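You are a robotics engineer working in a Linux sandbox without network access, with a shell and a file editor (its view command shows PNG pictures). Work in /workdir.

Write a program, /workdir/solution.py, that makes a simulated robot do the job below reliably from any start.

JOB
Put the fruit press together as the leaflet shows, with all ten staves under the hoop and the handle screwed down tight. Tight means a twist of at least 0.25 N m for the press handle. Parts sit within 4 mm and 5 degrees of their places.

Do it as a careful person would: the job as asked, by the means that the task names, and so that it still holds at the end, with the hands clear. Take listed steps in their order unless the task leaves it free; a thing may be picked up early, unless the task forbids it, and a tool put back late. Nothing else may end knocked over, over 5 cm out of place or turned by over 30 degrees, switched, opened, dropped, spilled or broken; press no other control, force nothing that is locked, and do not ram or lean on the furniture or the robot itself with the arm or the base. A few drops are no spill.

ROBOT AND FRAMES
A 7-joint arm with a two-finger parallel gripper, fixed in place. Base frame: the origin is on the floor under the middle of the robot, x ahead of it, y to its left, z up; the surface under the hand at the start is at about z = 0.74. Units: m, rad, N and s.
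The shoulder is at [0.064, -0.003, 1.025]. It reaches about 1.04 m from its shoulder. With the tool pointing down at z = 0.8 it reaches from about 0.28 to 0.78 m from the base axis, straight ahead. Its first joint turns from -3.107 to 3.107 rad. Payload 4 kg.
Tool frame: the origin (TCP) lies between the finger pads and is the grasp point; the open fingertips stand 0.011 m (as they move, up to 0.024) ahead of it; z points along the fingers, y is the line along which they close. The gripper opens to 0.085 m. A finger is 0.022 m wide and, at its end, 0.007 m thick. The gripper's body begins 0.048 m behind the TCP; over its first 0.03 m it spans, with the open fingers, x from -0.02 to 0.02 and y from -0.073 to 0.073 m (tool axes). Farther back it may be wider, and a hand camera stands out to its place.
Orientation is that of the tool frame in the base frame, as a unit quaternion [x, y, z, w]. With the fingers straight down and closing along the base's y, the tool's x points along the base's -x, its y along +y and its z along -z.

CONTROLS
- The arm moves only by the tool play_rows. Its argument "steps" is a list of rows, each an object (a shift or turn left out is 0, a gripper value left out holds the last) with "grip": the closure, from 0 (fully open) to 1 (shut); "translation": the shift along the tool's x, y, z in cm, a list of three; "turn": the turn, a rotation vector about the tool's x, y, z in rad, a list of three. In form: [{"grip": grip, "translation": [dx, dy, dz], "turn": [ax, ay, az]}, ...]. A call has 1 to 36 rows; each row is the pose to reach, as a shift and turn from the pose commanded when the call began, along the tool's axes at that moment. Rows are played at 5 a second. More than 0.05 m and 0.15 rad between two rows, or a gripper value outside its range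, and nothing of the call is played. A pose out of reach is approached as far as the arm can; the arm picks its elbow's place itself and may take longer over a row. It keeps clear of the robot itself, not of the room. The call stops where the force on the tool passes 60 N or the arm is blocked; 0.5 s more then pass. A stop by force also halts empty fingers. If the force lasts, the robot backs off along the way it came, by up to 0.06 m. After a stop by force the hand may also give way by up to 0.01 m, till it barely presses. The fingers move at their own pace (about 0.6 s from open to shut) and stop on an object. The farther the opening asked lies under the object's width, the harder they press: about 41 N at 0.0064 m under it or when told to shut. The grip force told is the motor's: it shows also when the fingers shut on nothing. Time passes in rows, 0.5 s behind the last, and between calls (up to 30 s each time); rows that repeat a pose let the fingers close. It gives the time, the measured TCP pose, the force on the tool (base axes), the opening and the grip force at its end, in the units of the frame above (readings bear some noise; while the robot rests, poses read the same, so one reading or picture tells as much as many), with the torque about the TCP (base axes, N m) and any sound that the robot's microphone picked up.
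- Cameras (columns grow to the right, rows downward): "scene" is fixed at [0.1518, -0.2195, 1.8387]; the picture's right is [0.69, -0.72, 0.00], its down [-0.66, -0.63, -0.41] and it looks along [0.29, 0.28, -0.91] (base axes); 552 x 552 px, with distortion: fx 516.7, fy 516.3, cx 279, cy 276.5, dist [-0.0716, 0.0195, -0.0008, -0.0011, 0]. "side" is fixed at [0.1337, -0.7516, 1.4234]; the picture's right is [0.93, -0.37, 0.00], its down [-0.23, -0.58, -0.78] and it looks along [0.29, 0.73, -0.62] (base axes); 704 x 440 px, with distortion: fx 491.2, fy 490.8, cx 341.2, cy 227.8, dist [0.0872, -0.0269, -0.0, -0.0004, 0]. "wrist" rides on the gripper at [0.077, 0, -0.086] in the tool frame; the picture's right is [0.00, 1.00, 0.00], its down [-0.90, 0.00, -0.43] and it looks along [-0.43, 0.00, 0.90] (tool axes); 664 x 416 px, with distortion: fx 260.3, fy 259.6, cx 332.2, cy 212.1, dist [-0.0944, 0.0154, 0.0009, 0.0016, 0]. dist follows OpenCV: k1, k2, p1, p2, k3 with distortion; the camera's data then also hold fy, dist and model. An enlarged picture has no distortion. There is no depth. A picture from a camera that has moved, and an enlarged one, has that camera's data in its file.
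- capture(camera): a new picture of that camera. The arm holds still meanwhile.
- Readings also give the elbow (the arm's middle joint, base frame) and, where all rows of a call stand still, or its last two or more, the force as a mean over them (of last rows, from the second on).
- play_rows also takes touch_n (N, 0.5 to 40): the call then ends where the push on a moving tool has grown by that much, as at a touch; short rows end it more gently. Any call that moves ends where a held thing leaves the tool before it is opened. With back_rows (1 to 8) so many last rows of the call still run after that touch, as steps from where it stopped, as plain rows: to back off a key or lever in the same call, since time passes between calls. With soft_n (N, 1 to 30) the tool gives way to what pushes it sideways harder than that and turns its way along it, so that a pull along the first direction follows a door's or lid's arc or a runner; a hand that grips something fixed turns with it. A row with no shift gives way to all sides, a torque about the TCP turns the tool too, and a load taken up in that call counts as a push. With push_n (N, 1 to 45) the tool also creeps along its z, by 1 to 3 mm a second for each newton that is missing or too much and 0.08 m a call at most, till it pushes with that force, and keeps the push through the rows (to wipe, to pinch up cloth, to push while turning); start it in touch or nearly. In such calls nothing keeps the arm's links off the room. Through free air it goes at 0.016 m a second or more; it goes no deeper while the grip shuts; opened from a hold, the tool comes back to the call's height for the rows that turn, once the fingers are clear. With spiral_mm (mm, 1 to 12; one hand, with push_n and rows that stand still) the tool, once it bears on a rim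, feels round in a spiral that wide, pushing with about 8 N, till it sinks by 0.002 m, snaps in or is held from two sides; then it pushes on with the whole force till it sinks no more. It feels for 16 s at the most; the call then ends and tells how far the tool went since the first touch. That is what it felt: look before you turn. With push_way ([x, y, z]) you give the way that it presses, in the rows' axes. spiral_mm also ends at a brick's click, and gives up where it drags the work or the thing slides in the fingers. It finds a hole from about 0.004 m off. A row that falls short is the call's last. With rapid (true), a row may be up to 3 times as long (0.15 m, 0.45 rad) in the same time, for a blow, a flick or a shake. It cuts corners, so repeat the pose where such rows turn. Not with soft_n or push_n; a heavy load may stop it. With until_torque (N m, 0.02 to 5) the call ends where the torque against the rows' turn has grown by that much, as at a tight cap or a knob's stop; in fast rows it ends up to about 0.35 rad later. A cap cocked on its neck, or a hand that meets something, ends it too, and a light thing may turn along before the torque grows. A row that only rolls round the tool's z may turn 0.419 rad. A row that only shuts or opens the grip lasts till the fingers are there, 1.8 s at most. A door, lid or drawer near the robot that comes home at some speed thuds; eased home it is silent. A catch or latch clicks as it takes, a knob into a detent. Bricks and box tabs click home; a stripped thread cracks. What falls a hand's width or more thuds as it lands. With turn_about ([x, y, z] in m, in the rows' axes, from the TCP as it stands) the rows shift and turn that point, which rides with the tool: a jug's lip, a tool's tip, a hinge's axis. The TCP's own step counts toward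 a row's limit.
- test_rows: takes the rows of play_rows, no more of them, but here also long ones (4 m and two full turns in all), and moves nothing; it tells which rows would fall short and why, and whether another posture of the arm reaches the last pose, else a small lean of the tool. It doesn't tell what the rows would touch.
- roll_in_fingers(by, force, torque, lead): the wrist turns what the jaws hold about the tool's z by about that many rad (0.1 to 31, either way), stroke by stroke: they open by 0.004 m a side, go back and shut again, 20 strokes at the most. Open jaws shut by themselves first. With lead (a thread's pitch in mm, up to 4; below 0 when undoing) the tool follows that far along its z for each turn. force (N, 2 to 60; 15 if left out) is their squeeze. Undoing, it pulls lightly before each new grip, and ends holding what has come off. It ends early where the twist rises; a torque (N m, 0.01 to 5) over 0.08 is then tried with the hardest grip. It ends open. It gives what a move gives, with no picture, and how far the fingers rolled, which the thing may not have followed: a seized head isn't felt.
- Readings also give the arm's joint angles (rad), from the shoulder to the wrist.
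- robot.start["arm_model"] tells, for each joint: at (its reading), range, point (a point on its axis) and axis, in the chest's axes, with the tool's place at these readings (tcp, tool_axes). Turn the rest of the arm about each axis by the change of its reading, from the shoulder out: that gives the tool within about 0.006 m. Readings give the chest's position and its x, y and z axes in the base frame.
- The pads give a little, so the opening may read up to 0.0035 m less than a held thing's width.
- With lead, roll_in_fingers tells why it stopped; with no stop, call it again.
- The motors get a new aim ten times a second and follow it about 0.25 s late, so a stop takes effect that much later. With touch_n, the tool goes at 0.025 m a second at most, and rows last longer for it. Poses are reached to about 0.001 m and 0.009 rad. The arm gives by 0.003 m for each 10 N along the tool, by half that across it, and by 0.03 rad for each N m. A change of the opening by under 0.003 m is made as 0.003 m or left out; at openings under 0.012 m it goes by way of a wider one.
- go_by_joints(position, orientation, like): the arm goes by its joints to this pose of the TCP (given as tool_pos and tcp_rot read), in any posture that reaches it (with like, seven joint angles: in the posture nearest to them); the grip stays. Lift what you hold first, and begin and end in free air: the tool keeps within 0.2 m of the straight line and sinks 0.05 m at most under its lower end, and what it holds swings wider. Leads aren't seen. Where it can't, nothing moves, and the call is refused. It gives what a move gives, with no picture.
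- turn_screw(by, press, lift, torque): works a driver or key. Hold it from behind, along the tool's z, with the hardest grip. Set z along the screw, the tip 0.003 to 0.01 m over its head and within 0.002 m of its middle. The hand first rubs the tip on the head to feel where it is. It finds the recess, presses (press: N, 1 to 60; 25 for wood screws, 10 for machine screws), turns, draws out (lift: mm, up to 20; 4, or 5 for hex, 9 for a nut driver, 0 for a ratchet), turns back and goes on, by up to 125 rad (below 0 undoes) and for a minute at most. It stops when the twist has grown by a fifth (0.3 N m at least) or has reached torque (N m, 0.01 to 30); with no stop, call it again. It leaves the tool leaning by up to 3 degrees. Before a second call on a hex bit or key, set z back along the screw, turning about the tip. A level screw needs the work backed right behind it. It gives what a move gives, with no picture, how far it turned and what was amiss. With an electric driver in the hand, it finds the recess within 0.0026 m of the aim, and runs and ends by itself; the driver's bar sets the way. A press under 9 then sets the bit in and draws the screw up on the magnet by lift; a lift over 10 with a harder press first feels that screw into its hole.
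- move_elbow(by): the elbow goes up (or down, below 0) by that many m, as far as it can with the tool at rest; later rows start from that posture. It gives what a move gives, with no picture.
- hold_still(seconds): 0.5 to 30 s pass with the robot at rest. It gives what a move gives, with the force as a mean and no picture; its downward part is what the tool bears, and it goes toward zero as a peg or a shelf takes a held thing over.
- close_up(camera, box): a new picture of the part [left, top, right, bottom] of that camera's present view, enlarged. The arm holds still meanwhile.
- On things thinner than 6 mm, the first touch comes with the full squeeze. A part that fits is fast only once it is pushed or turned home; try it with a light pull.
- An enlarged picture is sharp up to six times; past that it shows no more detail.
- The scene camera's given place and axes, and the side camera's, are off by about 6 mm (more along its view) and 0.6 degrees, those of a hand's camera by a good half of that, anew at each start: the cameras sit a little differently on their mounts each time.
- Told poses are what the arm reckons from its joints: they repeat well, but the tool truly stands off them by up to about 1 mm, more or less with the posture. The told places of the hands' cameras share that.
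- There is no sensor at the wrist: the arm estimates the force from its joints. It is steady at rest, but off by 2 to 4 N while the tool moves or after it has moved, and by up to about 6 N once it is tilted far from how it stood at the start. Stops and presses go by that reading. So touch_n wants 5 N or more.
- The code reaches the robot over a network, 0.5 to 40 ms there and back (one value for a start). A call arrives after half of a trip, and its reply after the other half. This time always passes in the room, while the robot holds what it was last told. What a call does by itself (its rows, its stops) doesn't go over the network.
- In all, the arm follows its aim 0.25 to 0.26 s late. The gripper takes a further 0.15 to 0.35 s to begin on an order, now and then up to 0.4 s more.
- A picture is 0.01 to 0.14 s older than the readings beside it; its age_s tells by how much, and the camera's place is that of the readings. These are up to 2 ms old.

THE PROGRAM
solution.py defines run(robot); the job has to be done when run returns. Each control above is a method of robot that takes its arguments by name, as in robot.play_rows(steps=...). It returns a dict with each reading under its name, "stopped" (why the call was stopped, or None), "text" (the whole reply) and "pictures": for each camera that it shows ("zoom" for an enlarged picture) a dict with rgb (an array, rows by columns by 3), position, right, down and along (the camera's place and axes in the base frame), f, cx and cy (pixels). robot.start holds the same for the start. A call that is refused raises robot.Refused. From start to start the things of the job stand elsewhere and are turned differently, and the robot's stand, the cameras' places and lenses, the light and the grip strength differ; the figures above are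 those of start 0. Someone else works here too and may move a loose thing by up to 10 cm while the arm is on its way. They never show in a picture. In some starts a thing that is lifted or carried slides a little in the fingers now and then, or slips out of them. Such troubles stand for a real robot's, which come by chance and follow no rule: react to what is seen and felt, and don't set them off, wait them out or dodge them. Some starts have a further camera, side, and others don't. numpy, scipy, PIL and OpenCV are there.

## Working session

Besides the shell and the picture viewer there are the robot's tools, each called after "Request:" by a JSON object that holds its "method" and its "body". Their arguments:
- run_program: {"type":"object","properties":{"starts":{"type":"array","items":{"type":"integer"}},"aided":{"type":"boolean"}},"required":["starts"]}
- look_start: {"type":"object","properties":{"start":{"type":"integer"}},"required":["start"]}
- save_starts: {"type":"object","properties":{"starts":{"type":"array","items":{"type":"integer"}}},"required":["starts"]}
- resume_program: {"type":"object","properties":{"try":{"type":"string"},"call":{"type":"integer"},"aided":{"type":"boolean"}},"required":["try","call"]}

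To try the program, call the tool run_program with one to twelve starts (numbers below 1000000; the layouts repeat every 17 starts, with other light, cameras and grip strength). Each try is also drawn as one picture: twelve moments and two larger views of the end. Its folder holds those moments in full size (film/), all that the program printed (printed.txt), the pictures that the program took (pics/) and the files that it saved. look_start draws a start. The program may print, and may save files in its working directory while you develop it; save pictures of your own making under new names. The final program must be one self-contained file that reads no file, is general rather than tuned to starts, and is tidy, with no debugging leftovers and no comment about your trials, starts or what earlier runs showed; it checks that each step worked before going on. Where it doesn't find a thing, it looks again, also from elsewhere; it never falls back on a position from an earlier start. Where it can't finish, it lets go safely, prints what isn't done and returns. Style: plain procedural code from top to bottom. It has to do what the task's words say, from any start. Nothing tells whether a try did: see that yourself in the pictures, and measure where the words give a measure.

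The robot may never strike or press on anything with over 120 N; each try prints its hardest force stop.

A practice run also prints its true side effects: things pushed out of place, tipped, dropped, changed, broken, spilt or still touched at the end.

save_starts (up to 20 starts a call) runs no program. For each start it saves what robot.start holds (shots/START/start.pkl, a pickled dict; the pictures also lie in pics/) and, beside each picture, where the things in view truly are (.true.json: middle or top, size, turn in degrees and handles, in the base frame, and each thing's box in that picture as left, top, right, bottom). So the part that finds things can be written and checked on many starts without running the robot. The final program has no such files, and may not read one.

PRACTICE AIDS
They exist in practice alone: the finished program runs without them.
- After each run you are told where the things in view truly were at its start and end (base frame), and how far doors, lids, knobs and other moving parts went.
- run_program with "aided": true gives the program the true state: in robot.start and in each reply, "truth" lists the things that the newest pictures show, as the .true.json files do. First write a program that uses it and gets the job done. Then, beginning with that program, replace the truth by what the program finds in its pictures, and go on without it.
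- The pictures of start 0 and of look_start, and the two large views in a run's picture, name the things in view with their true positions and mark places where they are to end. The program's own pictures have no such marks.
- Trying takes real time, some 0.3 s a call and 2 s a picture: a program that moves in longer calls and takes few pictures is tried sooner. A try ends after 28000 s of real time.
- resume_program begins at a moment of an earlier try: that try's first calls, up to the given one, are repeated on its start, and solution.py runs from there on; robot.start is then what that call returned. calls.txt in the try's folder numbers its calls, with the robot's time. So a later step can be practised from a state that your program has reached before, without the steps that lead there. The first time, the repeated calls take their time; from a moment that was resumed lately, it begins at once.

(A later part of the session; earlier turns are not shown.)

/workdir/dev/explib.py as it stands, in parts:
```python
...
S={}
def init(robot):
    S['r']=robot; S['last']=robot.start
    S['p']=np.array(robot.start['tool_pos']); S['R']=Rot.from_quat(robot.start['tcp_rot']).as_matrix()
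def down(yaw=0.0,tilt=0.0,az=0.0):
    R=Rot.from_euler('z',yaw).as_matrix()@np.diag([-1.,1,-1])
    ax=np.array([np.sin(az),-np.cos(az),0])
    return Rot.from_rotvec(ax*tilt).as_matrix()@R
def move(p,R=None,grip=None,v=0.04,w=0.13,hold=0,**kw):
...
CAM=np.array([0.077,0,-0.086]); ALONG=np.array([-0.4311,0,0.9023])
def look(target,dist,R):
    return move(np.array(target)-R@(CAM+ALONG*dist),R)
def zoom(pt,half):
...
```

```bash
cd /workdir; d=$(ls -d runs/* | tail -1); cat $d/printed.txt; ls $d/pics | grep png
```

```text
move [0.45 0.25 1.08] err mm [-0.3  0.7  0.3] rot [ 0.    -0.002  0.   ] F [-0.1, 0.8, -0.9] w 0.0851 0.1 None t 2.3 real 3.1 []
t: 2.3
tool_pos: [0.4497, 0.2507, 1.0803]
tcp_rot: [0.0, 1.0, 0.0, 0.001]
ft_force: [-0.1, 0.8, -0.9]
ft_torque: [-0.28, -0.16, 0.02]
width: 0.0851
grasp_force: 0.1
joint angles: [0.637, 0.363, 0.103, 1.299, -0.035, 1.482, 2.604]
elbow: [0.1839, 0.085, 1.4179]
joints allow a turn about the tool's z of: [6.283, -0.524]
chest position: [-0.0002, -0.0001, 1.0249]
chest axes: [[1.0, 0.0, 0.0], [0.0, 1.0, 0.0], [0.0, 0.0, 1.0]]
dict_keys(['stopped', 'text', 't', 'tool_pos', 'tcp_rot', 'ft_force', 'ft_torque', 'width', 'grasp_force', 'joint angles', 'elbow', "joints allow a turn about the tool's z of", 'chest position', 'chest axes', 'pictures'])
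move [0.66 0.27 1.  ] err mm [-0.4  0.7  1.1] rot [-0.0045  0.0033 -0.0056] F [-2.2, 2.1, -1.0] w 0.0851 0.1 None t 4.0 real 2.7 []
taken
move [0.5  0.   1.08] err mm [ 0.3  0.7 -0.3] rot [0.    0.002 0.002] F [-0.1, 0.4, -2.1] w 0.0851 0.0 None t 7.3 real 4.7 []
move [ 0.5146 -0.07    0.9819] err mm [0.1131 0.     0.4943] rot [-0.0017 -0.0009  0.0023] F [-0.5, 1.5, 0.4] w 0.0851 0.0 None t 9.4 real 3.6 []
zoom 2.07 times; it has an f, cx and cy of its own real 0.6
move [ 0.6311 -0.049   0.933 ] err mm [-0.2728 -1.1    -0.3146] rot [0.0014 0.0029 0.0043] F [-0.5, -0.9, -0.4] w 0.0851 0.0 None t 11.6 real 3.7 []
zoom 2.84 times; it has an f, cx and cy of its own real 0.6
move [ 0.5864 -0.235   0.915 ] err mm [-0.2276 -0.6     0.4235] rot [0.0053 0.0009 0.0049] F [-1.9, 0.8, 0.2] w 0.0851 0.1 None t 13.2 real 2.8 []
zoom 3.95 times; it has an f, cx and cy of its own real 0.7
move [ 0.3914 -0.344   0.8732] err mm [0.4477 0.2    0.0535] rot [ 0.0026  0.0009 -0.0037] F [0.0, 0.3, -0.6] w 0.0851 0.1 None t 15.6 real 3.9 []
zoom 3.24 times; it has an f, cx and cy of its own real 0.6
move [ 0.2657 -0.085   0.9307] err mm [-0.17  0.2  -0.59] rot [-0.004 -0.002 -0.004] F [1.3, 0.1, -2.1] w 0.0851 0.0 None t 17.9 real 3.7 []
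zoom 5.95 times; it has an f, cx and cy of its own real 0.6
move [0.5  0.1  1.08] err mm [ 0.1 -0.7  0.5] rot [-0.    -0.002 -0.004] F [-0.4, 1.4, -0.3] w 0.0851 0.1 None t 21.0 real 4.2 []
move [0.6177 0.33   0.9347] err mm [ 0.73 -0.7   1.61] rot [-0.    -0.004 -0.004] F [-1.3, 0.9, -2.2] w 0.0851 0.1 None t 23.8 real 4.9 []
zoom 3.94 times; it has an f, cx and cy of its own real 0.6
zoom 5.82 times; it has an f, cx and cy of its own real 0.6
zoom 3.15 times; it has an f, cx and cy of its own real 0.5
000_scene.png
000_side.png
000_wrist.png
003_wrist.png
004_zoom.png
005_zoom.png
006_zoom.png
007_zoom.png
008_zoom.png
012_zoom.png
014_zoom.png
017_zoom.png
019_zoom.png
021_zoom.png
025_zoom.png
026_zoom.png
027_zoom.png
```

```bash
cd /workdir; cat > dev/mont.py <<'E'
import cv2,numpy as np,sys
# usage: mont.py out cols scale files...
out,cols,sc=sys.argv[1],int(sys.argv[2]),float(sys.argv[3])
ims=[cv2.imread(f) for f in sys.argv[4:]]
ims=[cv2.resize(i,None,fx=sc,fy=sc,interpolation=cv2.INTER_AREA) if sc!=1 else i for i in ims]
H=max(i.shape[0] for i in ims);W=max(i.shape[1] for i in ims)
rows=(len(ims)+cols-1)//cols
M=np.zeros((rows*H,cols*W,3),np.uint8)
for k,i in enumerate(ims):
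    M[k//cols*H:k//cols*H+i.shape[0],k%cols*W:k%cols*W+i.shape[1]]=i
    cv2.putText(M,sys.argv[4+k].split('/')[-1][:14],(k%cols*W+3,k//cols*H+12),0,0.4,(0,255,255),1)
cv2.imwrite(out,M)
E
p=runs/003_start0/pics; python3 dev/mont.py /tmp/a.png 2 1 $p/00[5678]_zoom.png; python3 dev/mont.py /tmp/b.png 2 1 $p/0{12,14,17,19,21,25,26,27}_zoom.png
```

```text
(no output)
```

View /tmp/a.png

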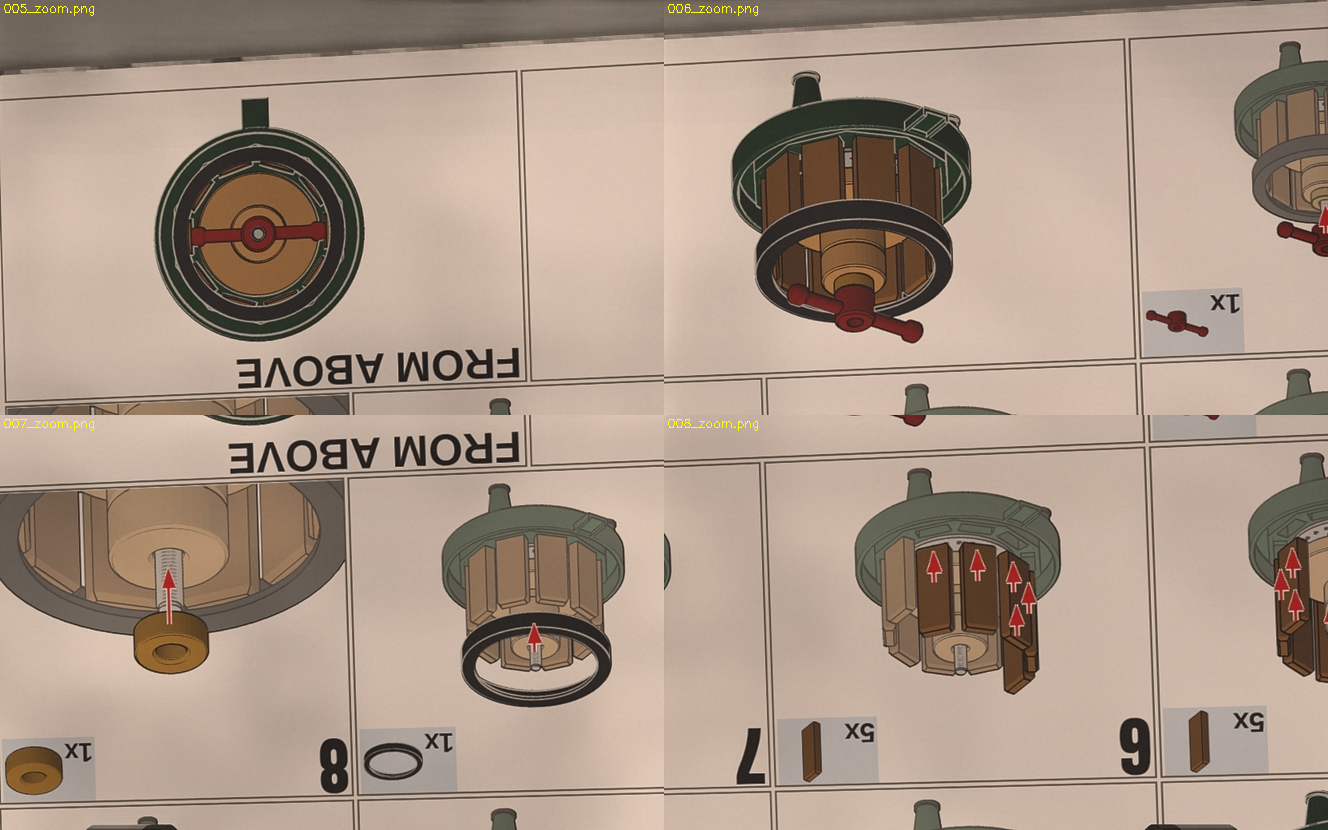

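View /tmp/b.png

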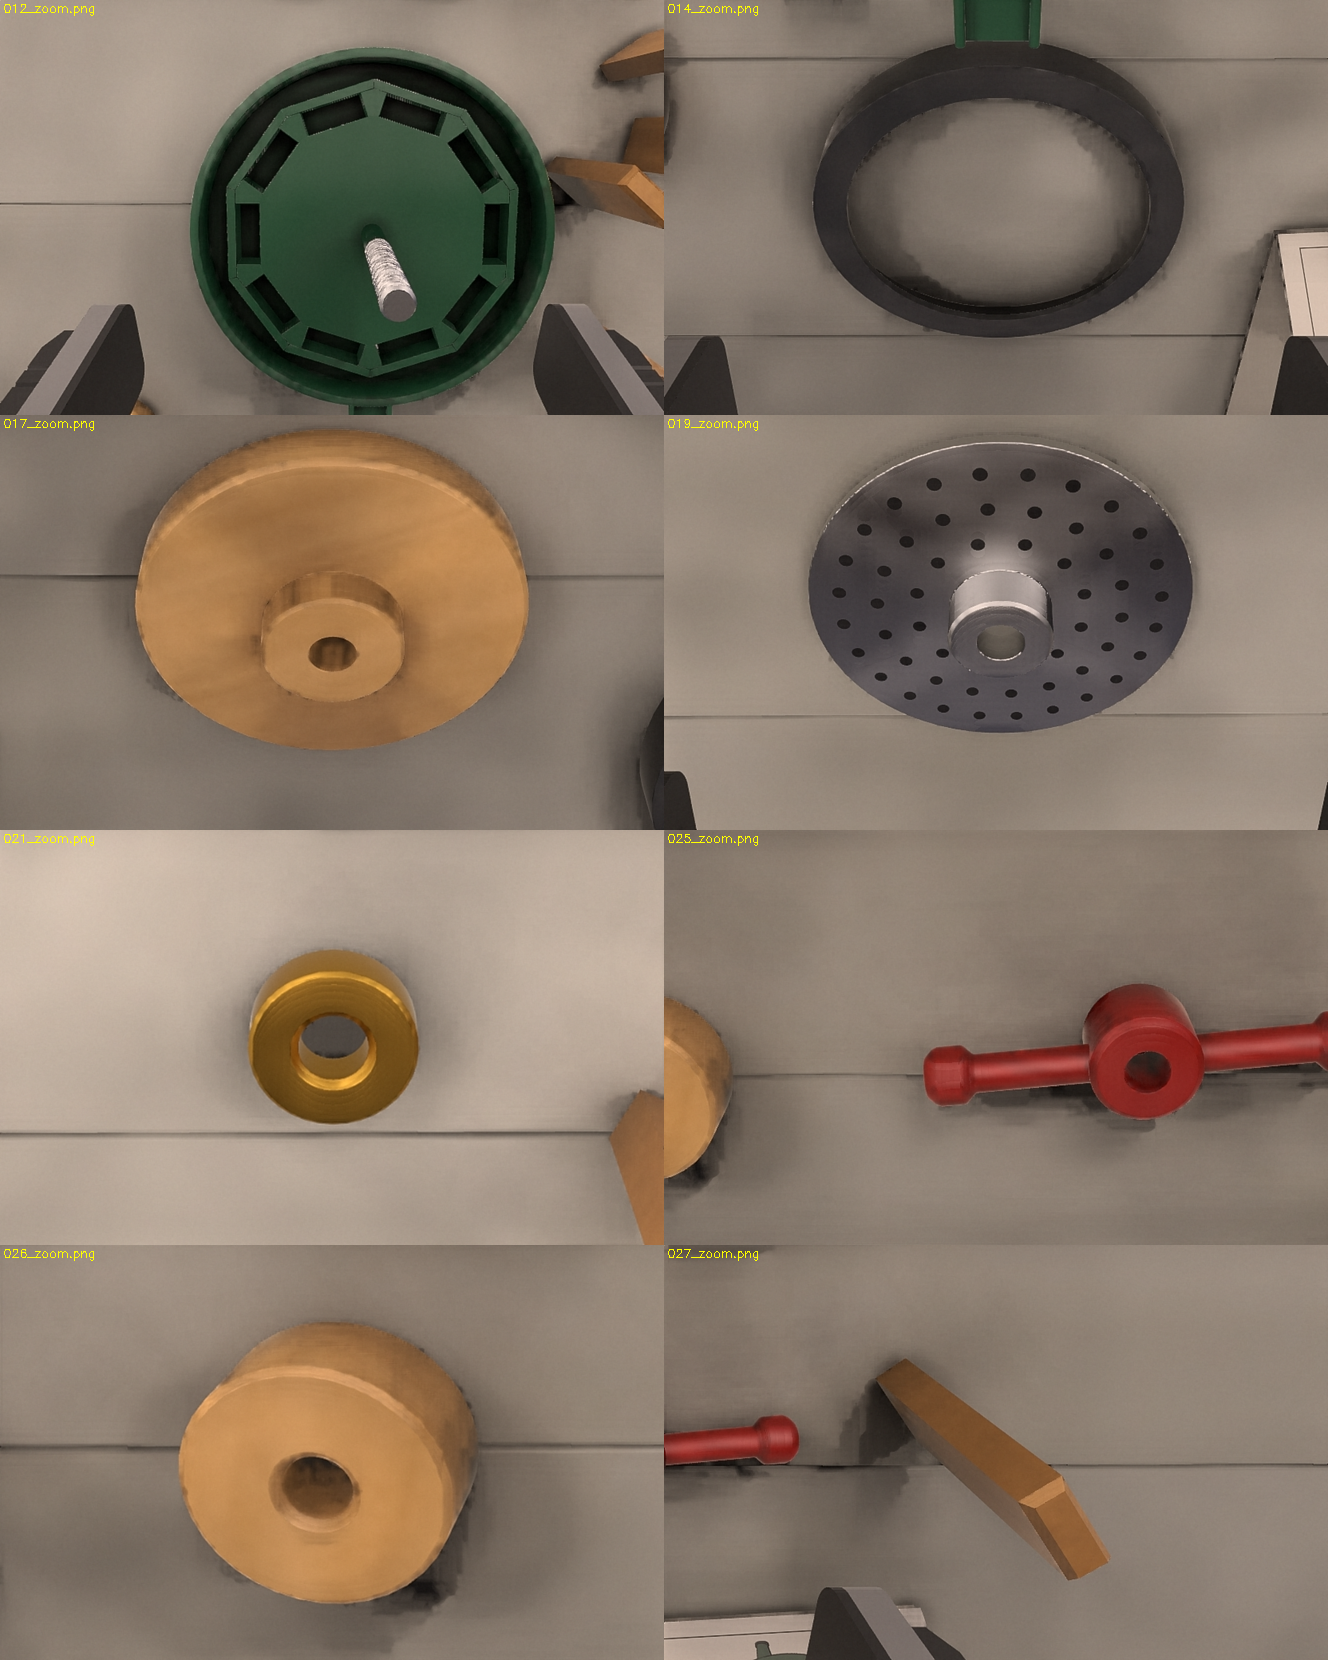

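```bash
cd /workdir; cat >> dev/explib.py <<'E'
LOG=[]
def keep(tag,r):
    for k,v in r['pictures'].items():
        LOG.append(dict(tag=tag,pic=v,last={a:b for a,b in S['last'].items() if a not in('pictures','text')}))
def dump():
    import cv2
    for l in LOG:
        l['pic']=dict(l['pic'])
    pickle.dump(LOG,open('log.pkl','wb'))
def zoomcam(cam,pt,half):
    c=S['r'].start['pictures'][cam]; q=np.array(pt)-c['position']; z=q@c['along']
    H,W=c['rgb'].shape[:2]
    u=c['cx']+c['f']*(q@c['right'])/z; v=c['cy']+c['f']*(q@c['down'])/z; h=c['f']*half/z
    return S['r'].close_up(camera=cam,box=[int(max(0,u-h*W/H)),int(max(0,v-h)),int(min(W-1,u+h*W/H)),int(min(H-1,v+h))])
E
cat > dev/e2.py <<'E'
def run(robot):
    init(robot)
    B=np.array([0.51,-0.075,0.79])
    move([0.45,0.0,1.08],down(0.3))
    move([0.45,0.0,1.08],down(np.pi/2))
    for yaw in (0.5,1.3,2.2,3.14,4.0,4.9,5.6):
        R=down(yaw)
        move(B+[0,0,0.2],R)
        keep('base',zoom(B,0.085)); keep('basetop',zoom(B+[0,0,0.11],0.02))
        move(B+[0,0,0.15]+R@[-0.04,0,0],R)
        keep('base',zoom(B,0.085))
    move(B+[0,0,0.25],down(np.pi))
    # hand seen by the side camera
    c=robot.start['pictures']['side']
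    P=np.array([0.35,-0.32,1.02])
    a=P+[0,0,0.08]-c['position']; a/=np.linalg.norm(a)
    az=np.arctan2(a[1],a[0]); el=np.arcsin(-a[2])
    for g in (0,0.4,0.75):
        for y in (az+np.pi/2,az+np.pi):
            R=down(y,-el,az)
            move(P,R,grip=g,hold=3)
            keep('hand',zoomcam('side',P-R[:,2]*0.10,0.14))
            keep('fing',robot.capture(camera='wrist'))
    move(P,down(np.pi),grip=0)
    # low views
    for tgt,half,azl,d in (([0.51,-0.075,0.81],0.09,0.6,0.42),([0.756,-0.049,0.75],0.06,1.0,0.45),([0.691,-0.235,0.754],0.04,0.3,0.35),([0.462,-0.344,0.75],0.04,-1.2,0.3),([0.318,-0.085,0.746],0.02,1.9,0.3),([0.343,-0.013,0.787],0.055,1.9,0.35)):
        R=down(azl+np.pi,1.45,azl)
        tcp=np.array(tgt)-R@(CAM+ALONG*d)
        print(tcp)
        p=tcp.copy(); p[2]=1.05
        move(p,R)
        look(tgt,d,R)
        keep('low',zoom(tgt,half))
        move(p,R)
    dump()
E
cat dev/explib.py dev/e2.py > solution.py; python3 - <<'E'
import sys; sys.path.insert(0,'/workdir/dev')
from explib import *
for tgt,half,azl,d in (([0.51,-0.075,0.81],0.09,0.6,0.42),([0.756,-0.049,0.75],0.06,1.0,0.45),([0.691,-0.235,0.754],0.04,0.3,0.35),([0.462,-0.344,0.75],0.04,-1.2,0.3),([0.318,-0.085,0.746],0.02,1.9,0.3),([0.343,-0.013,0.787],0.055,1.9,0.35)):
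        R=down(azl+np.pi,1.45,azl)
        tcp=np.array(tgt)-R@(CAM+ALONG*d)
        print(tcp,tcp-R[:,2]*0.31,R@ALONG)
E
```

```text
[ 0.2803 -0.2321  0.9486] [ 0.0263 -0.4059  0.986 ] [ 0.6964  0.4764 -0.5367]
[ 0.592  -0.3045  0.9047] [ 0.4257 -0.5634  0.9421] [ 0.4559  0.71   -0.5367]
[ 0.4816 -0.2998  0.855 ] [ 0.1876 -0.3907  0.8924] [ 0.8061  0.2494 -0.5367]
[ 0.3978 -0.179   0.8242] [0.2863 0.1078 0.8616] [ 0.3057 -0.7864 -0.5367]
[ 0.3752 -0.2525  0.8202] [ 0.4747 -0.5437  0.8576] [-0.2728  0.7985 -0.5367]
[ 0.4139 -0.2205  0.888 ] [ 0.5134 -0.5117  0.9254] [-0.2728  0.7985 -0.5367]
```

```bash
cd /workdir; python3 - <<'E'
s=open('dev/e2.py').read()
i=s.index('    # low views')
s=s[:i]+'''    move([0.35,-0.25,1.0],down(np.pi))
    for tgt,half in (([0.51,-0.075,0.81],0.09),([0.756,-0.049,0.75],0.06),([0.691,-0.235,0.754],0.04),([0.462,-0.344,0.75],0.04),([0.318,-0.085,0.746],0.02),([0.343,-0.013,0.787],0.055),([0.67,0.35,0.75],0.05)):
        keep('side',zoomcam('side',tgt,half))
    for tgt,half,yaws in (([0.691,-0.235,0.754],0.06,(2.0,3.14,4.2)),([0.462,-0.344,0.75],0.06,(4.2,3.14,1.5))):
        for y in yaws:
            move(np.array(tgt)+[0,0,0.1],down(y)); keep('part',zoom(tgt,half))
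    move([0.35,-0.25,1.0],down(np.pi))
    for tgt,half,yaws in (([0.318,-0.085,0.746],0.02,(1.5,3.14,4.6)),([0.343,-0.013,0.787],0.055,(4.6,3.14,1.5)),([0.27,0.364,0.752],0.035,(1.8,3.14,5)),([0.67,0.35,0.75],0.05,(5,3.14,1.8)),([0.756,-0.049,0.75],0.085,(1.8,3.14,4.6))):
        for y in yaws:
            p=np.array([tgt[0],tgt[1],0.93]); 
            if tgt[0]>0.7: p[0]=0.7; p[2]=0.96
            move(p,down(y)); keep('part',zoom(tgt,half))
    dump()
'''
open('dev/e2.py','w').write(s)
E
cat dev/explib.py dev/e2.py > solution.py
```

```text
(no output)
```

Request:
{"method": "run_program", "body": {"starts": [0]}}

```text
start 0: the program crashed; ended at 20 s after 30 calls; force stops 0; side effects: fruit pan is still touched; picture: runs/004_start0/film.png
truly, at the start (base frame, m): oak stave middle [0.476, 0.119, 0.787], turned -102.0 degrees; oak stave middle [0.594, 0.093, 0.787], turned 155.0 degrees; oak stave middle [0.658, 0.478, 0.787], turned -50.0 degrees; oak stave middle [0.498, 0.077, 0.787], turned 139.0 degrees; oak stave middle [0.321, 0.097, 0.787], turned -152.0 degrees; oak stave middle [0.343, -0.013, 0.787], turned -26.0 degrees; oak stave middle [0.423, 0.108, 0.787], turned -145.0 degrees; oak stave middle [0.678, 0.128, 0.787], turned 52.0 degrees; oak stave middle [0.356, 0.048, 0.787], turned 109.0 degrees; oak stave middle [0.403, 0.221, 0.787], turned 113.0 degrees; drain plate middle [0.462, -0.344, 0.749], turned 169.0 degrees; pressing disc middle [0.691, -0.235, 0.754], turned -68.0 degrees; pressure block middle [0.27, 0.364, 0.752], turned 20.0 degrees; pressure block middle [0.683, 0.224, 0.752], turned 164.0 degrees; basket hoop middle [0.756, -0.049, 0.749], turned 9.0 degrees; thrust collar middle [0.318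, -0.085, 0.746], turned -91.0 degrees
truly, at the end (base frame, m): oak stave middle [0.476, 0.119, 0.787], turned -102.0 degrees; oak stave middle [0.594, 0.093, 0.787], turned 155.0 degrees; oak stave middle [0.658, 0.478, 0.787], turned -50.0 degrees; oak stave middle [0.498, 0.077, 0.787], turned 139.0 degrees; oak stave middle [0.321, 0.097, 0.787], turned -152.0 degrees; oak stave middle [0.343, -0.013, 0.787], turned -26.0 degrees; oak stave middle [0.423, 0.108, 0.787], turned -145.0 degrees; oak stave middle [0.678, 0.128, 0.787], turned 52.0 degrees; oak stave middle [0.356, 0.048, 0.787], turned 109.0 degrees; oak stave middle [0.403, 0.221, 0.787], turned 113.0 degrees; drain plate middle [0.462, -0.344, 0.749], turned 169.0 degrees; pressing disc middle [0.691, -0.235, 0.754], turned -68.0 degrees; pressure block middle [0.27, 0.364, 0.752], turned 20.0 degrees; pressure block middle [0.683, 0.224, 0.752], turned 164.0 degrees; basket hoop middle [0.756, -0.049, 0.749], turned 9.0 degrees; thrust collar middle [0.318, -0.085, 0.746], turned -91.0 degrees
f, cx and cy of its own real 0.5
move [ 0.51  -0.075  0.99 ] err mm [-25.9   3.8 -41.3] rot [ 0.0038 -0.0067 -1.2709] F [-0.4, 1.8, -1.0] w 0.0851 0.1 None t 14.9 real 1.7 []
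zoom 2.31 times; it has an f, cx and cy of its own real 0.5
zoom 6.25 times; it has an f, cx and cy of its own real 0.5
move [ 0.4865 -0.0427  0.94  ] err mm [ 21.84     3.5601 -41.7   ] rot [-0.0029 -0.0057 -1.2709] F [-1.3, 1.5, -2.4] w 0.0851 0.0 None t 15.8 real 1.6 []
zoom 1.68 times; it has an f, cx and cy of its own real 0.6
move [ 0.51  -0.075  0.99 ] err mm [ -4.1  35.  -88.6] rot [ 0.0073 -0.0049 -2.159 ] F [0.8, 0.8, -0.5] w 0.0851 0.0 None t 16.8 real 1.2 []
zoom 1.69 times; it has an f, cx and cy of its own real 0.7
zoom 3.84 times; it has an f, cx and cy of its own real 0.4
move [ 0.47   -0.0749  0.94  ] err mm [ 59.0999  68.5363 -87.9   ] rot [ 0.0024 -0.0073 -2.159 ] F [0.4, 1.3, -2.1] w 0.0851 0.1 None t 17.7 real 1.5 []
zoom 1.12 times; it has an f, cx and cy of its own real 0.6
move [ 0.51  -0.075  0.99 ] err mm [  17.4   67.3 -136.7] rot [ 0.012  -0.0045 -3.0011] F [-0.7, 0.2, -1.5] w 0.0851 0.1 None t 18.6 real 1.2 []
zoom 1.13 times; it has an f, cx and cy of its own real 0.6
zoom 1.37 times; it has an f, cx and cy of its own real 0.5
move [ 0.4839 -0.1053  0.94  ] err mm [  63.1457  127.8721 -127.5   ] rot [-0.007  -0.0065 -3.0011] F [-14.0, -5.4, 20.2] w 0.0869 4.7 None t 19.5 real 1.7 []
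zoom 0.86 times; it has an f, cx and cy of its own real 0.6
move [ 0.51  -0.075  0.99 ] err mm [  36.9   97.8 -177.9] rot [0.0105 0.0046 2.382 ] F [-13.1, -5.3, 19.8] w 0.0869 4.1 None t 20.3 real 1.6 []
zoom 0.86 times; it has an f, cx and cy of its own real 0.6
Traceback (most recent call last):
  File "solution.py", line 67, in run
    keep('base',zoom(B,0.085)); keep('basetop',zoom(B+[0,0,0.11],0.02))
                                               ~~~~^^^^^^^^^^^^^^^^^^^
  File "solution.py", line 42, in zoom
    r=S['r'].close_up(camera='wrist',box=[int(max(0,u-h*1.6)),int(max(0,v-h)),int(min(663,u+h*1.6)),int(min(415,v+h))])
Refused: 1444 is not a number from 0 to 664
```

```bash
cd /workdir; cat > dev/explib.py <<'E'
import numpy as np, time, pickle
from scipy.spatial.transform import Rotation as Rot
np.set_printoptions(precision=4,suppress=True,linewidth=200)
S={}
def init(robot):
    S['r']=robot; S['last']=robot.start; S['m']=robot.start['arm_model']; S['chest']=np.array(robot.start['chest position'])
def rv(v): return Rot.from_rotvec(v).as_matrix()
def fk(q):
    m=S['m']; R=np.eye(3); t=np.zeros(3); pts=[]; axs=[]
    for i in range(7):
        a=np.array(m['axis'][i]); p=np.array(m['point'][i])
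        pts.append(R@p+t+S['chest']); axs.append(R@a)
        Ri=rv(a*(q[i]-m['at'][i])); t=t+R@(p-Ri@p); R=R@Ri
    return R@np.array(m['tcp'])+t+S['chest'],R@np.array(m['tool_axes']).T,np.array(pts),np.array(axs)
def ik(p,R):
    az=np.arctan2(p[1],p[0]); yaw=np.arctan2(-R[1,0],-R[0,0])
    q=np.array([az,0.6,0,1.4,0,1.1,(yaw-az)%(2*np.pi)-np.pi]); J=[0,1,3,4,5,6]
    for _ in range(40):
        pp,RR,pts,axs=fk(q); e=np.r_[p-pp,Rot.from_matrix(R@RR.T).as_rotvec()*0.3]
        if np.linalg.norm(e)<1e-4: return q
        A=np.c_[np.cross(axs,pp-pts),axs*0.3].T[:,J]
        q[J]+=np.clip(np.linalg.solve(A.T@A+1e-5*np.eye(6),A.T@e),-0.4,0.4)
def down(yaw=0.0,tilt=0.0,az=0.0):
    R=Rot.from_euler('z',yaw).as_matrix()@np.diag([-1.,1,-1])
    ax=np.array([np.sin(az),-np.cos(az),0])
    return Rot.from_rotvec(ax*tilt).as_matrix()@R
def pose():
    return np.array(S['last']['tool_pos']),Rot.from_quat(S['last']['tcp_rot']).as_matrix()
def rep(tag,r,p,R,t):
    dt=r['t']-S['last']['t']; S['last']=r; pm,Rm=pose()
    print(tag,p,'err',((pm-p)*1000).round(1),(Rot.from_matrix(Rm@R.T).as_rotvec()*1000).round(0),'F',r['ft_force'],'w',r['width'],r['grasp_force'],r['stopped'],'dt %.1f real %.1f'%(dt,time.time()-t),r['joint angles'])
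    if r['stopped']: print(r['text'])
    return r
def goj(p,R):
    p=np.array(p,float); q=ik(p,R); t=time.time()
    return rep('goj',S['r'].go_by_joints(position=p.tolist(),orientation=Rot.from_matrix(R).as_quat().tolist(),like=q.tolist()),p,R,t)
def move(p,R=None,grip=None,v=0.045,w=0.14,hold=0,**kw):
    p=np.array(p,float); p0,R0=pose(); R=R0 if R is None else R
    d=R0.T@(p-p0); r_=Rot.from_matrix(R0.T@R).as_rotvec()
    n=max(1,int(np.ceil(max(np.linalg.norm(d)/v,np.linalg.norm(r_)/w))))
    rows=[dict(translation=(d*100*(i+1)/n).tolist(),turn=(r_*(i+1)/n).tolist()) for i in range(n)]
    rows+= [dict(rows[-1]) for _ in range(hold)]
    if grip is not None:
        for r in rows: r['grip']=grip
    t=time.time()
    return rep('move',S['r'].play_rows(steps=rows,**kw),p,R,t)
def grip(g,n=1):
    t=time.time(); p,R=pose()
    return rep('grip',S['r'].play_rows(steps=[dict(grip=g)]*n),p,R,t)
CAM=np.array([0.077,0,-0.086]); ALONG=np.array([-0.4311,0,0.9023])
def zoom(pt,half):
    p,R=pose(); c=p+R@CAM
    q=R.T@(np.array(pt)-c); z=q@ALONG
    u=332+260*q[1]/z; v=212+260*(q@np.array([-0.9023,0,-0.4311]))/z
    h=260*half/z
    return S['r'].close_up(camera='wrist',box=[int(max(0,u-h*1.6)),int(max(0,v-h)),int(min(663,u+h*1.6)),int(min(415,v+h))])
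LOG=[]
def keep(tag,r):
    for k,v in r['pictures'].items():
        LOG.append(dict(tag=tag,pic=v,last={a:b for a,b in S['last'].items() if a not in('pictures','text')}))
def dump():
    pickle.dump(LOG,open('log.pkl','wb'))
def zoomcam(cam,pt,half):
    c=S['r'].start['pictures'][cam]; q=np.array(pt)-c['position']; z=q@c['along']
    H,W=c['rgb'].shape[:2]
    u=c['cx']+c['f']*(q@c['right'])/z; v=c['cy']+c['f']*(q@c['down'])/z; h=c['f']*half/z
    return S['r'].close_up(camera=cam,box=[int(max(0,u-h*W/H)),int(max(0,v-h)),int(min(W-1,u+h*W/H)),int(min(H-1,v+h))])
E
cat > dev/e2.py <<'E'
def run(robot):
  try:
    init(robot)
    B=np.array([0.51,-0.075,0.79])
    for yaw in (0.5,1.3,2.2,3.14,4.0,4.9,5.6):
        R=down(yaw)
        goj(B+[0,0,0.2],R)
        keep('base',zoom(B,0.085)); keep('basetop',zoom(B+[0,0,0.11],0.02))
        move(B+[0,0,0.15]+R@[-0.04,0,0],R)
        keep('base',zoom(B,0.085))
        move(B+[0,0,0.2],R)
    for k in range(3): move(B+[0,0,0.2],R)
    for k in range(4): move(B+[0.0005*k,0,0.2],R)
    for k in range(4): move(B+[0.0015,-0.001*k,0.2],R)
    goj(B+[0,0,0.25],down(np.pi))
    c=robot.start['pictures']['side']
    P=np.array([0.45,-0.3,1.02])
    a=P+[0,0,0.08]-c['position']; a/=np.linalg.norm(a)
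    az=np.arctan2(a[1],a[0]); el=np.arcsin(-a[2])
    for y in (az+np.pi/2,az+np.pi):
        R=down(y,-el,az)
        goj(P,R)
        for g in (0,0.4,0.75,1):
            grip(g)
            keep('hand',zoomcam('side',P-R[:,2]*0.10,0.14))
            keep('fing',robot.capture(camera='wrist'))
    grip(0)
    goj([0.35,-0.25,1.0],down(np.pi))
    for tgt,half in (([0.51,-0.075,0.81],0.09),([0.756,-0.049,0.75],0.06),([0.691,-0.235,0.754],0.04),([0.462,-0.344,0.75],0.04),([0.318,-0.085,0.746],0.02),([0.343,-0.013,0.787],0.055),([0.67,0.35,0.75],0.05)):
        keep('side',zoomcam('side',tgt,half))
    for tgt,half,yaws in (([0.691,-0.235,0.754],0.06,(1.3,3.14,4.7)),([0.462,-0.344,0.75],0.06,(4.7,3.14,1.0))):
        for y in yaws:
            goj(np.array(tgt)+[0,0,0.12],down(y)); keep('part',zoom(tgt,half))
    goj([0.35,-0.25,1.0],down(1.5))
    for tgt,half,yaws in (([0.318,-0.085,0.746],0.02,(1.5,3.14,4.6)),([0.343,-0.013,0.787],0.055,(4.6,3.14,1.5)),([0.27,0.364,0.752],0.035,(1.8,3.14,5)),([0.67,0.35,0.75],0.05,(5,3.14,1.8)),([0.756,-0.049,0.75],0.085,(1.8,3.14,4.6))):
        for y in yaws:
            p=np.array([tgt[0],tgt[1],0.93]); 
            if tgt[0]>0.7: p[0]=0.7; p[2]=0.96
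            if tgt[0]==0.67: p[:2]=0.62,0.32
            goj(p,down(y)); keep('part',zoom(tgt,half))
  finally:
    dump()
E
cat dev/explib.py dev/e2.py > solution.py
python3 - <<'E'
import pickle,sys,numpy as np
sys.path.insert(0,'/workdir/dev')
from explib import *
class R_: pass
for i in range(17):
    d=pickle.load(open(f'/workdir/shots/{i}/start.pkl','rb')); r=R_(); r.start=d; init(r)
    p,R=pose(); w=d['pictures']['wrist']
    print(i,d['joint angles'],d['elbow'],R.T@(w['position']-p), R.T@w['along'], w['cx'],w['cy'],w['dist'][:2])
print(ik(np.array([0.5,0,0.9]),down(np.pi)))
E
```

```text
0 [0.927, 0.056, -0.002, 1.592, 0.0, 1.492, 2.213] [0.0789, 0.016, 1.445] [ 0.0774  0.0004 -0.0867] [-0.4311 -0.0004  0.9023] 332.2 212.1 [-0.0944  0.0154]
1 [1.166, 0.298, -0.002, 1.447, 0.0, 1.396, 1.972] [0.1129, 0.1108, 1.4269] [ 0.0763 -0.0008 -0.0869] [-0.429  -0.0003  0.9033] 332.2 212.1 [-0.0944  0.0154]
2 [2.162, -0.716, 1.496, 1.522, 0.719, 1.656, 2.522] [0.2211, -0.2189, 1.3461] [ 0.0779 -0.0001 -0.0868] [-0.4284 -0.0005  0.9035] 332.2 212.1 [-0.0944  0.0154]
3 [-0.22, 0.393, -0.866, 1.396, 0.298, 1.487, 2.508] [0.2109, -0.0419, 1.4151] [ 0.077   0.0009 -0.087 ] [-0.43    0.0007  0.9028] 332.2 212.1 [-0.0944  0.0154]
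4 [2.094, -0.763, 1.367, 1.525, 0.757, 1.742, 2.501] [0.212, -0.243, 1.333] [ 0.0765  0.001  -0.0869] [-0.4296  0.0012  0.903 ] 332.2 212.1 [-0.0944  0.0154]
5 [-0.365, 0.25, -0.97, 1.515, 0.206, 1.485, 2.534] [0.149, -0.0427, 1.4343] [ 0.0758 -0.     -0.0867] [-0.4287 -0.0004  0.9036] 332.2 212.1 [-0.0944  0.0154]
6 [0.091, 0.234, 0.457, 1.576, -0.103, 1.356, -2.765] [0.16, 0.0029, 1.4329] [ 0.0772 -0.0015 -0.0873] [-0.4305 -0.0006  0.9026] 332.2 212.1 [-0.0944  0.0154]
7 [-0.553, 0.424, -1.173, 1.475, 0.391, 1.499, 2.525] [0.1978, -0.0961, 1.4109] [ 0.0769 -0.0014 -0.0872] [-0.4298 -0.001   0.9029] 332.2 212.1 [-0.0944  0.0154]
8 [2.115, -0.838, 1.386, 1.663, 0.822, 1.646, 2.405] [0.2289, -0.2591, 1.311] [ 0.078   0.0004 -0.087 ] [-0.4302 -0.0006  0.9027] 332.2 212.1 [-0.0944  0.0154]
9 [0.265, 0.297, 0.901, 1.587, -0.236, 1.374, -2.48] [0.1851, 0.026, 1.426] [ 0.0773 -0.0012 -0.0868] [-0.4304 -0.0001  0.9026] 332.2 212.1 [-0.0944  0.0154]
10 [0.56, 0.461, -0.145, 1.281, 0.065, 1.403, 2.442] [0.2211, 0.094, 1.4021] [ 0.076  -0.0011 -0.0872] [-0.4306 -0.0013  0.9025] 332.2 212.1 [-0.0944  0.0154]
11 [-0.813, 0.595, -1.527, 1.405, 0.6, 1.681, 2.515] [0.2098, -0.1752, 1.3771] [ 0.0757  0.0003 -0.0869] [-0.4294  0.001   0.9031] 332.2 212.1 [-0.0944  0.0154]
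12 [-0.019, 0.223, 0.417, 1.508, -0.091, 1.429, -2.7] [0.1551, -0.008, 1.4351] [ 0.0765 -0.0014 -0.087 ] [-0.4291 -0.0011  0.9032] 332.2 212.1 [-0.0944  0.0154]
13 [0.051, 0.272, -0.559, 1.468, 0.145, 1.442, 2.529] [0.17, -0.0009, 1.4312] [ 0.0777 -0.0012 -0.0869] [-0.4304  0.0008  0.9027] 332.2 212.1 [-0.0944  0.0154]
14 [0.012, 0.168, 0.538, 1.426, -0.086, 1.571, -2.623] [0.1339, -0.0051, 1.4389] [ 0.0767  0.0017 -0.0872] [-0.4293 -0.0013  0.9031] 332.2 212.1 [-0.0944  0.0154]
15 [0.925, 0.279, -0.016, 1.52, 0.005, 1.344, 2.199] [0.1342, 0.0889, 1.4289] [ 0.0761 -0.0013 -0.087 ] [-0.4296  0.0004  0.903 ] 332.2 212.1 [-0.0944  0.0154]
16 [-0.309, 0.464, 0.475, 1.295, -0.208, 1.431, -2.372] [0.24, -0.064, 1.4001] [ 0.0766  0.0013 -0.0867] [-0.4326  0.0007  0.9016] 332.2 212.1 [-0.0944  0.0154]
[-0.0027  0.4687  0.      1.7546 -0.0001  0.9184  0.0027]
```

Request:
{"method": "run_program", "body": {"starts": [0]}}

```text
start 0: the program ran to its end; ended at 182 s after 132 calls; force stops 0; side effects: none; picture: runs/005_start0/film.png
truly, at the start (base frame, m): oak stave middle [0.476, 0.119, 0.787], turned -102.0 degrees; oak stave middle [0.594, 0.093, 0.787], turned 155.0 degrees; oak stave middle [0.658, 0.478, 0.787], turned -50.0 degrees; oak stave middle [0.498, 0.077, 0.787], turned 139.0 degrees; oak stave middle [0.321, 0.097, 0.787], turned -152.0 degrees; oak stave middle [0.343, -0.013, 0.787], turned -26.0 degrees; oak stave middle [0.423, 0.108, 0.787], turned -145.0 degrees; oak stave middle [0.678, 0.128, 0.787], turned 52.0 degrees; oak stave middle [0.356, 0.048, 0.787], turned 109.0 degrees; oak stave middle [0.403, 0.221, 0.787], turned 113.0 degrees; drain plate middle [0.462, -0.344, 0.749], turned 169.0 degrees; pressing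 disc middle [0.691, -0.235, 0.754], turned -68.0 degrees; pressure block middle [0.27, 0.364, 0.752], turned 20.0 degrees; pressure block middle [0.683, 0.224, 0.752], turned 164.0 degrees; basket hoop middle [0.756, -0.049, 0.749], turned 9.0 degrees; thrust collar middle [0.318, -0.085, 0.746], turned -91.0 degrees
truly, at the end (base frame, m): oak stave middle [0.476, 0.119, 0.787], turned -102.0 degrees; oak stave middle [0.594, 0.093, 0.787], turned 155.0 degrees; oak stave middle [0.658, 0.478, 0.787], turned -50.0 degrees; oak stave middle [0.498, 0.077, 0.787], turned 139.0 degrees; oak stave middle [0.321, 0.097, 0.787], turned -152.0 degrees; oak stave middle [0.343, -0.013, 0.787], turned -26.0 degrees; oak stave middle [0.423, 0.108, 0.787], turned -145.0 degrees; oak stave middle [0.678, 0.128, 0.787], turned 52.0 degrees; oak stave middle [0.356, 0.048, 0.787], turned 109.0 degrees; oak stave middle [0.403, 0.221, 0.787], turned 113.0 degrees; drain plate middle [0.462, -0.344, 0.749], turned 169.0 degrees; pressing disc middle [0.691, -0.235, 0.754], turned -68.0 degrees; pressure block middle [0.27, 0.364, 0.752], turned 20.0 degrees; pressure block middle [0.683, 0.224, 0.752], turned 164.0 degrees; basket hoop middle [0.756, -0.049, 0.749], turned 9.0 degrees; thrust collar middle [0.318, -0.085, 0.746], turned -91.0 degrees
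1.759, -0.005, 1.155, -0.918]
goj [ 0.318 -0.085  0.93 ] err [-0.3  0.5 -0.2] [-3. -3.  3.] F [1.2, 0.7, -0.4] w 0.0851 0.1 None dt 1.8 real 2.7 [-0.417, 0.079, -0.105, 2.203, 0.014, 0.857, -1.335]
goj [ 0.318 -0.085  0.93 ] err [-0.3  0.   0. ] [-4.  2. -4.] F [0.1, 1.3, -0.5] w 0.0851 0.1 None dt 5.4 real 7.8 [-0.386, 0.082, -0.072, 2.199, 0.014, 0.862, 0.302]
goj [ 0.318 -0.085  0.93 ] err [-0.5  0.3  0.4] [-0. -3. -4.] F [-1.6, 0.2, 0.0] w 0.0851 0.1 None dt 4.9 real 6.8 [-0.354, 0.077, -0.033, 2.203, 0.002, 0.86, 1.775]
goj [ 0.343 -0.013  0.93 ] err [-0.4  0.2  0.2] [-0. -3. -4.] F [-0.7, -1.0, -0.5] w 0.0851 0.0 None dt 1.5 real 2.2 [-0.075, 0.103, -0.028, 2.173, 0.005, 0.864, 1.499]
goj [ 0.343 -0.013  0.93 ] err [-0.2  0.   0.4] [ 2. -0. -2.] F [-1.9, 0.7, -0.1] w 0.0851 0.2 None dt 4.9 real 7.5 [0.033, 0.101, 0.094, 2.173, -0.016, 0.867, 0.068]
goj [ 0.343 -0.013  0.93 ] err [-0.2 -0.2 -0.3] [-0. -3. -1.] F [-0.8, 0.4, -0.8] w 0.0851 0.0 None dt 5.5 real 8.6 [-0.005, 0.103, 0.051, 2.175, -0.007, 0.864, -1.581]
goj [0.27  0.364 0.93 ] err [-0.4 -0.1 -0.2] [-3. -0.  2.] F [0.1, -1.6, -0.6] w 0.0851 0.0 None dt 3.4 real 5.1 [1.049, 0.387, 0.003, 1.773, 0.0, 0.983, -2.386]
goj [0.27  0.364 0.93 ] err [-0.1  0.2  0.2] [-2.  2. -4.] F [0.3, 1.4, 0.1] w 0.0851 0.1 None dt 4.6 real 6.5 [1.016, 0.389, -0.038, 1.77, 0.016, 0.984, -1.065]
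goj [0.27  0.364 0.93 ] err [-0.1  0.   0.5] [-1. -2. -4.] F [-1.4, 0.0, -1.8] w 0.0851 0.0 None dt 6.0 real 9.3 [1.042, 0.386, -0.005, 1.773, 0.007, 0.981, 0.805]
goj [0.62 0.32 0.93] err [ 0.1 -0.1 -0.4] [-2.  1. -1.] F [-1.8, 0.1, 0.1] w 0.0851 0.0 None dt 3.2 real 5.5 [0.515, 0.916, -0.009, 0.787, 0.007, 1.44, 1.335]
goj [0.62 0.32 0.93] err [ 0.3 -0.1  0.1] [ 2. -2.  2.] F [-0.3, 0.3, -1.4] w 0.0851 0.1 None dt 6.1 real 8.7 [0.524, 0.913, 0.019, 0.792, -0.016, 1.435, -0.51]
goj [0.62 0.32 0.93] err [ 0.2  0.  -0.2] [ 0. -3.  5.] F [0.0, 1.8, 0.3] w 0.0851 0.0 None dt 4.7 real 6.7 [0.529, 0.911, 0.035, 0.796, -0.028, 1.431, -1.841]
goj [ 0.7   -0.049  0.96 ] err [-0.1 -0.5  0.3] [ 2. -1. -3.] F [-1.0, 0.9, -0.4] w 0.0851 0.0 None dt 2.5 real 3.2 [-0.072, 0.89, 0.021, 0.742, -0.017, 1.508, -1.258]
goj [ 0.7   -0.049  0.96 ] err [-0.2  0.5  0. ] [-4.  0.  4.] F [-0.7, 1.1, -1.5] w 0.0851 0.1 None dt 4.6 real 5.2 [-0.082, 0.895, -0.016, 0.737, 0.016, 1.511, 0.073]
goj [ 0.7   -0.049  0.96 ] err [0.1 0.3 0.1] [-1. -1.  2.] F [-0.3, 0.1, 0.5] w 0.0851 0.0 None dt 4.9 real 7.3 [-0.077, 0.892, 0.0, 0.74, 0.002, 1.506, 1.536]
```

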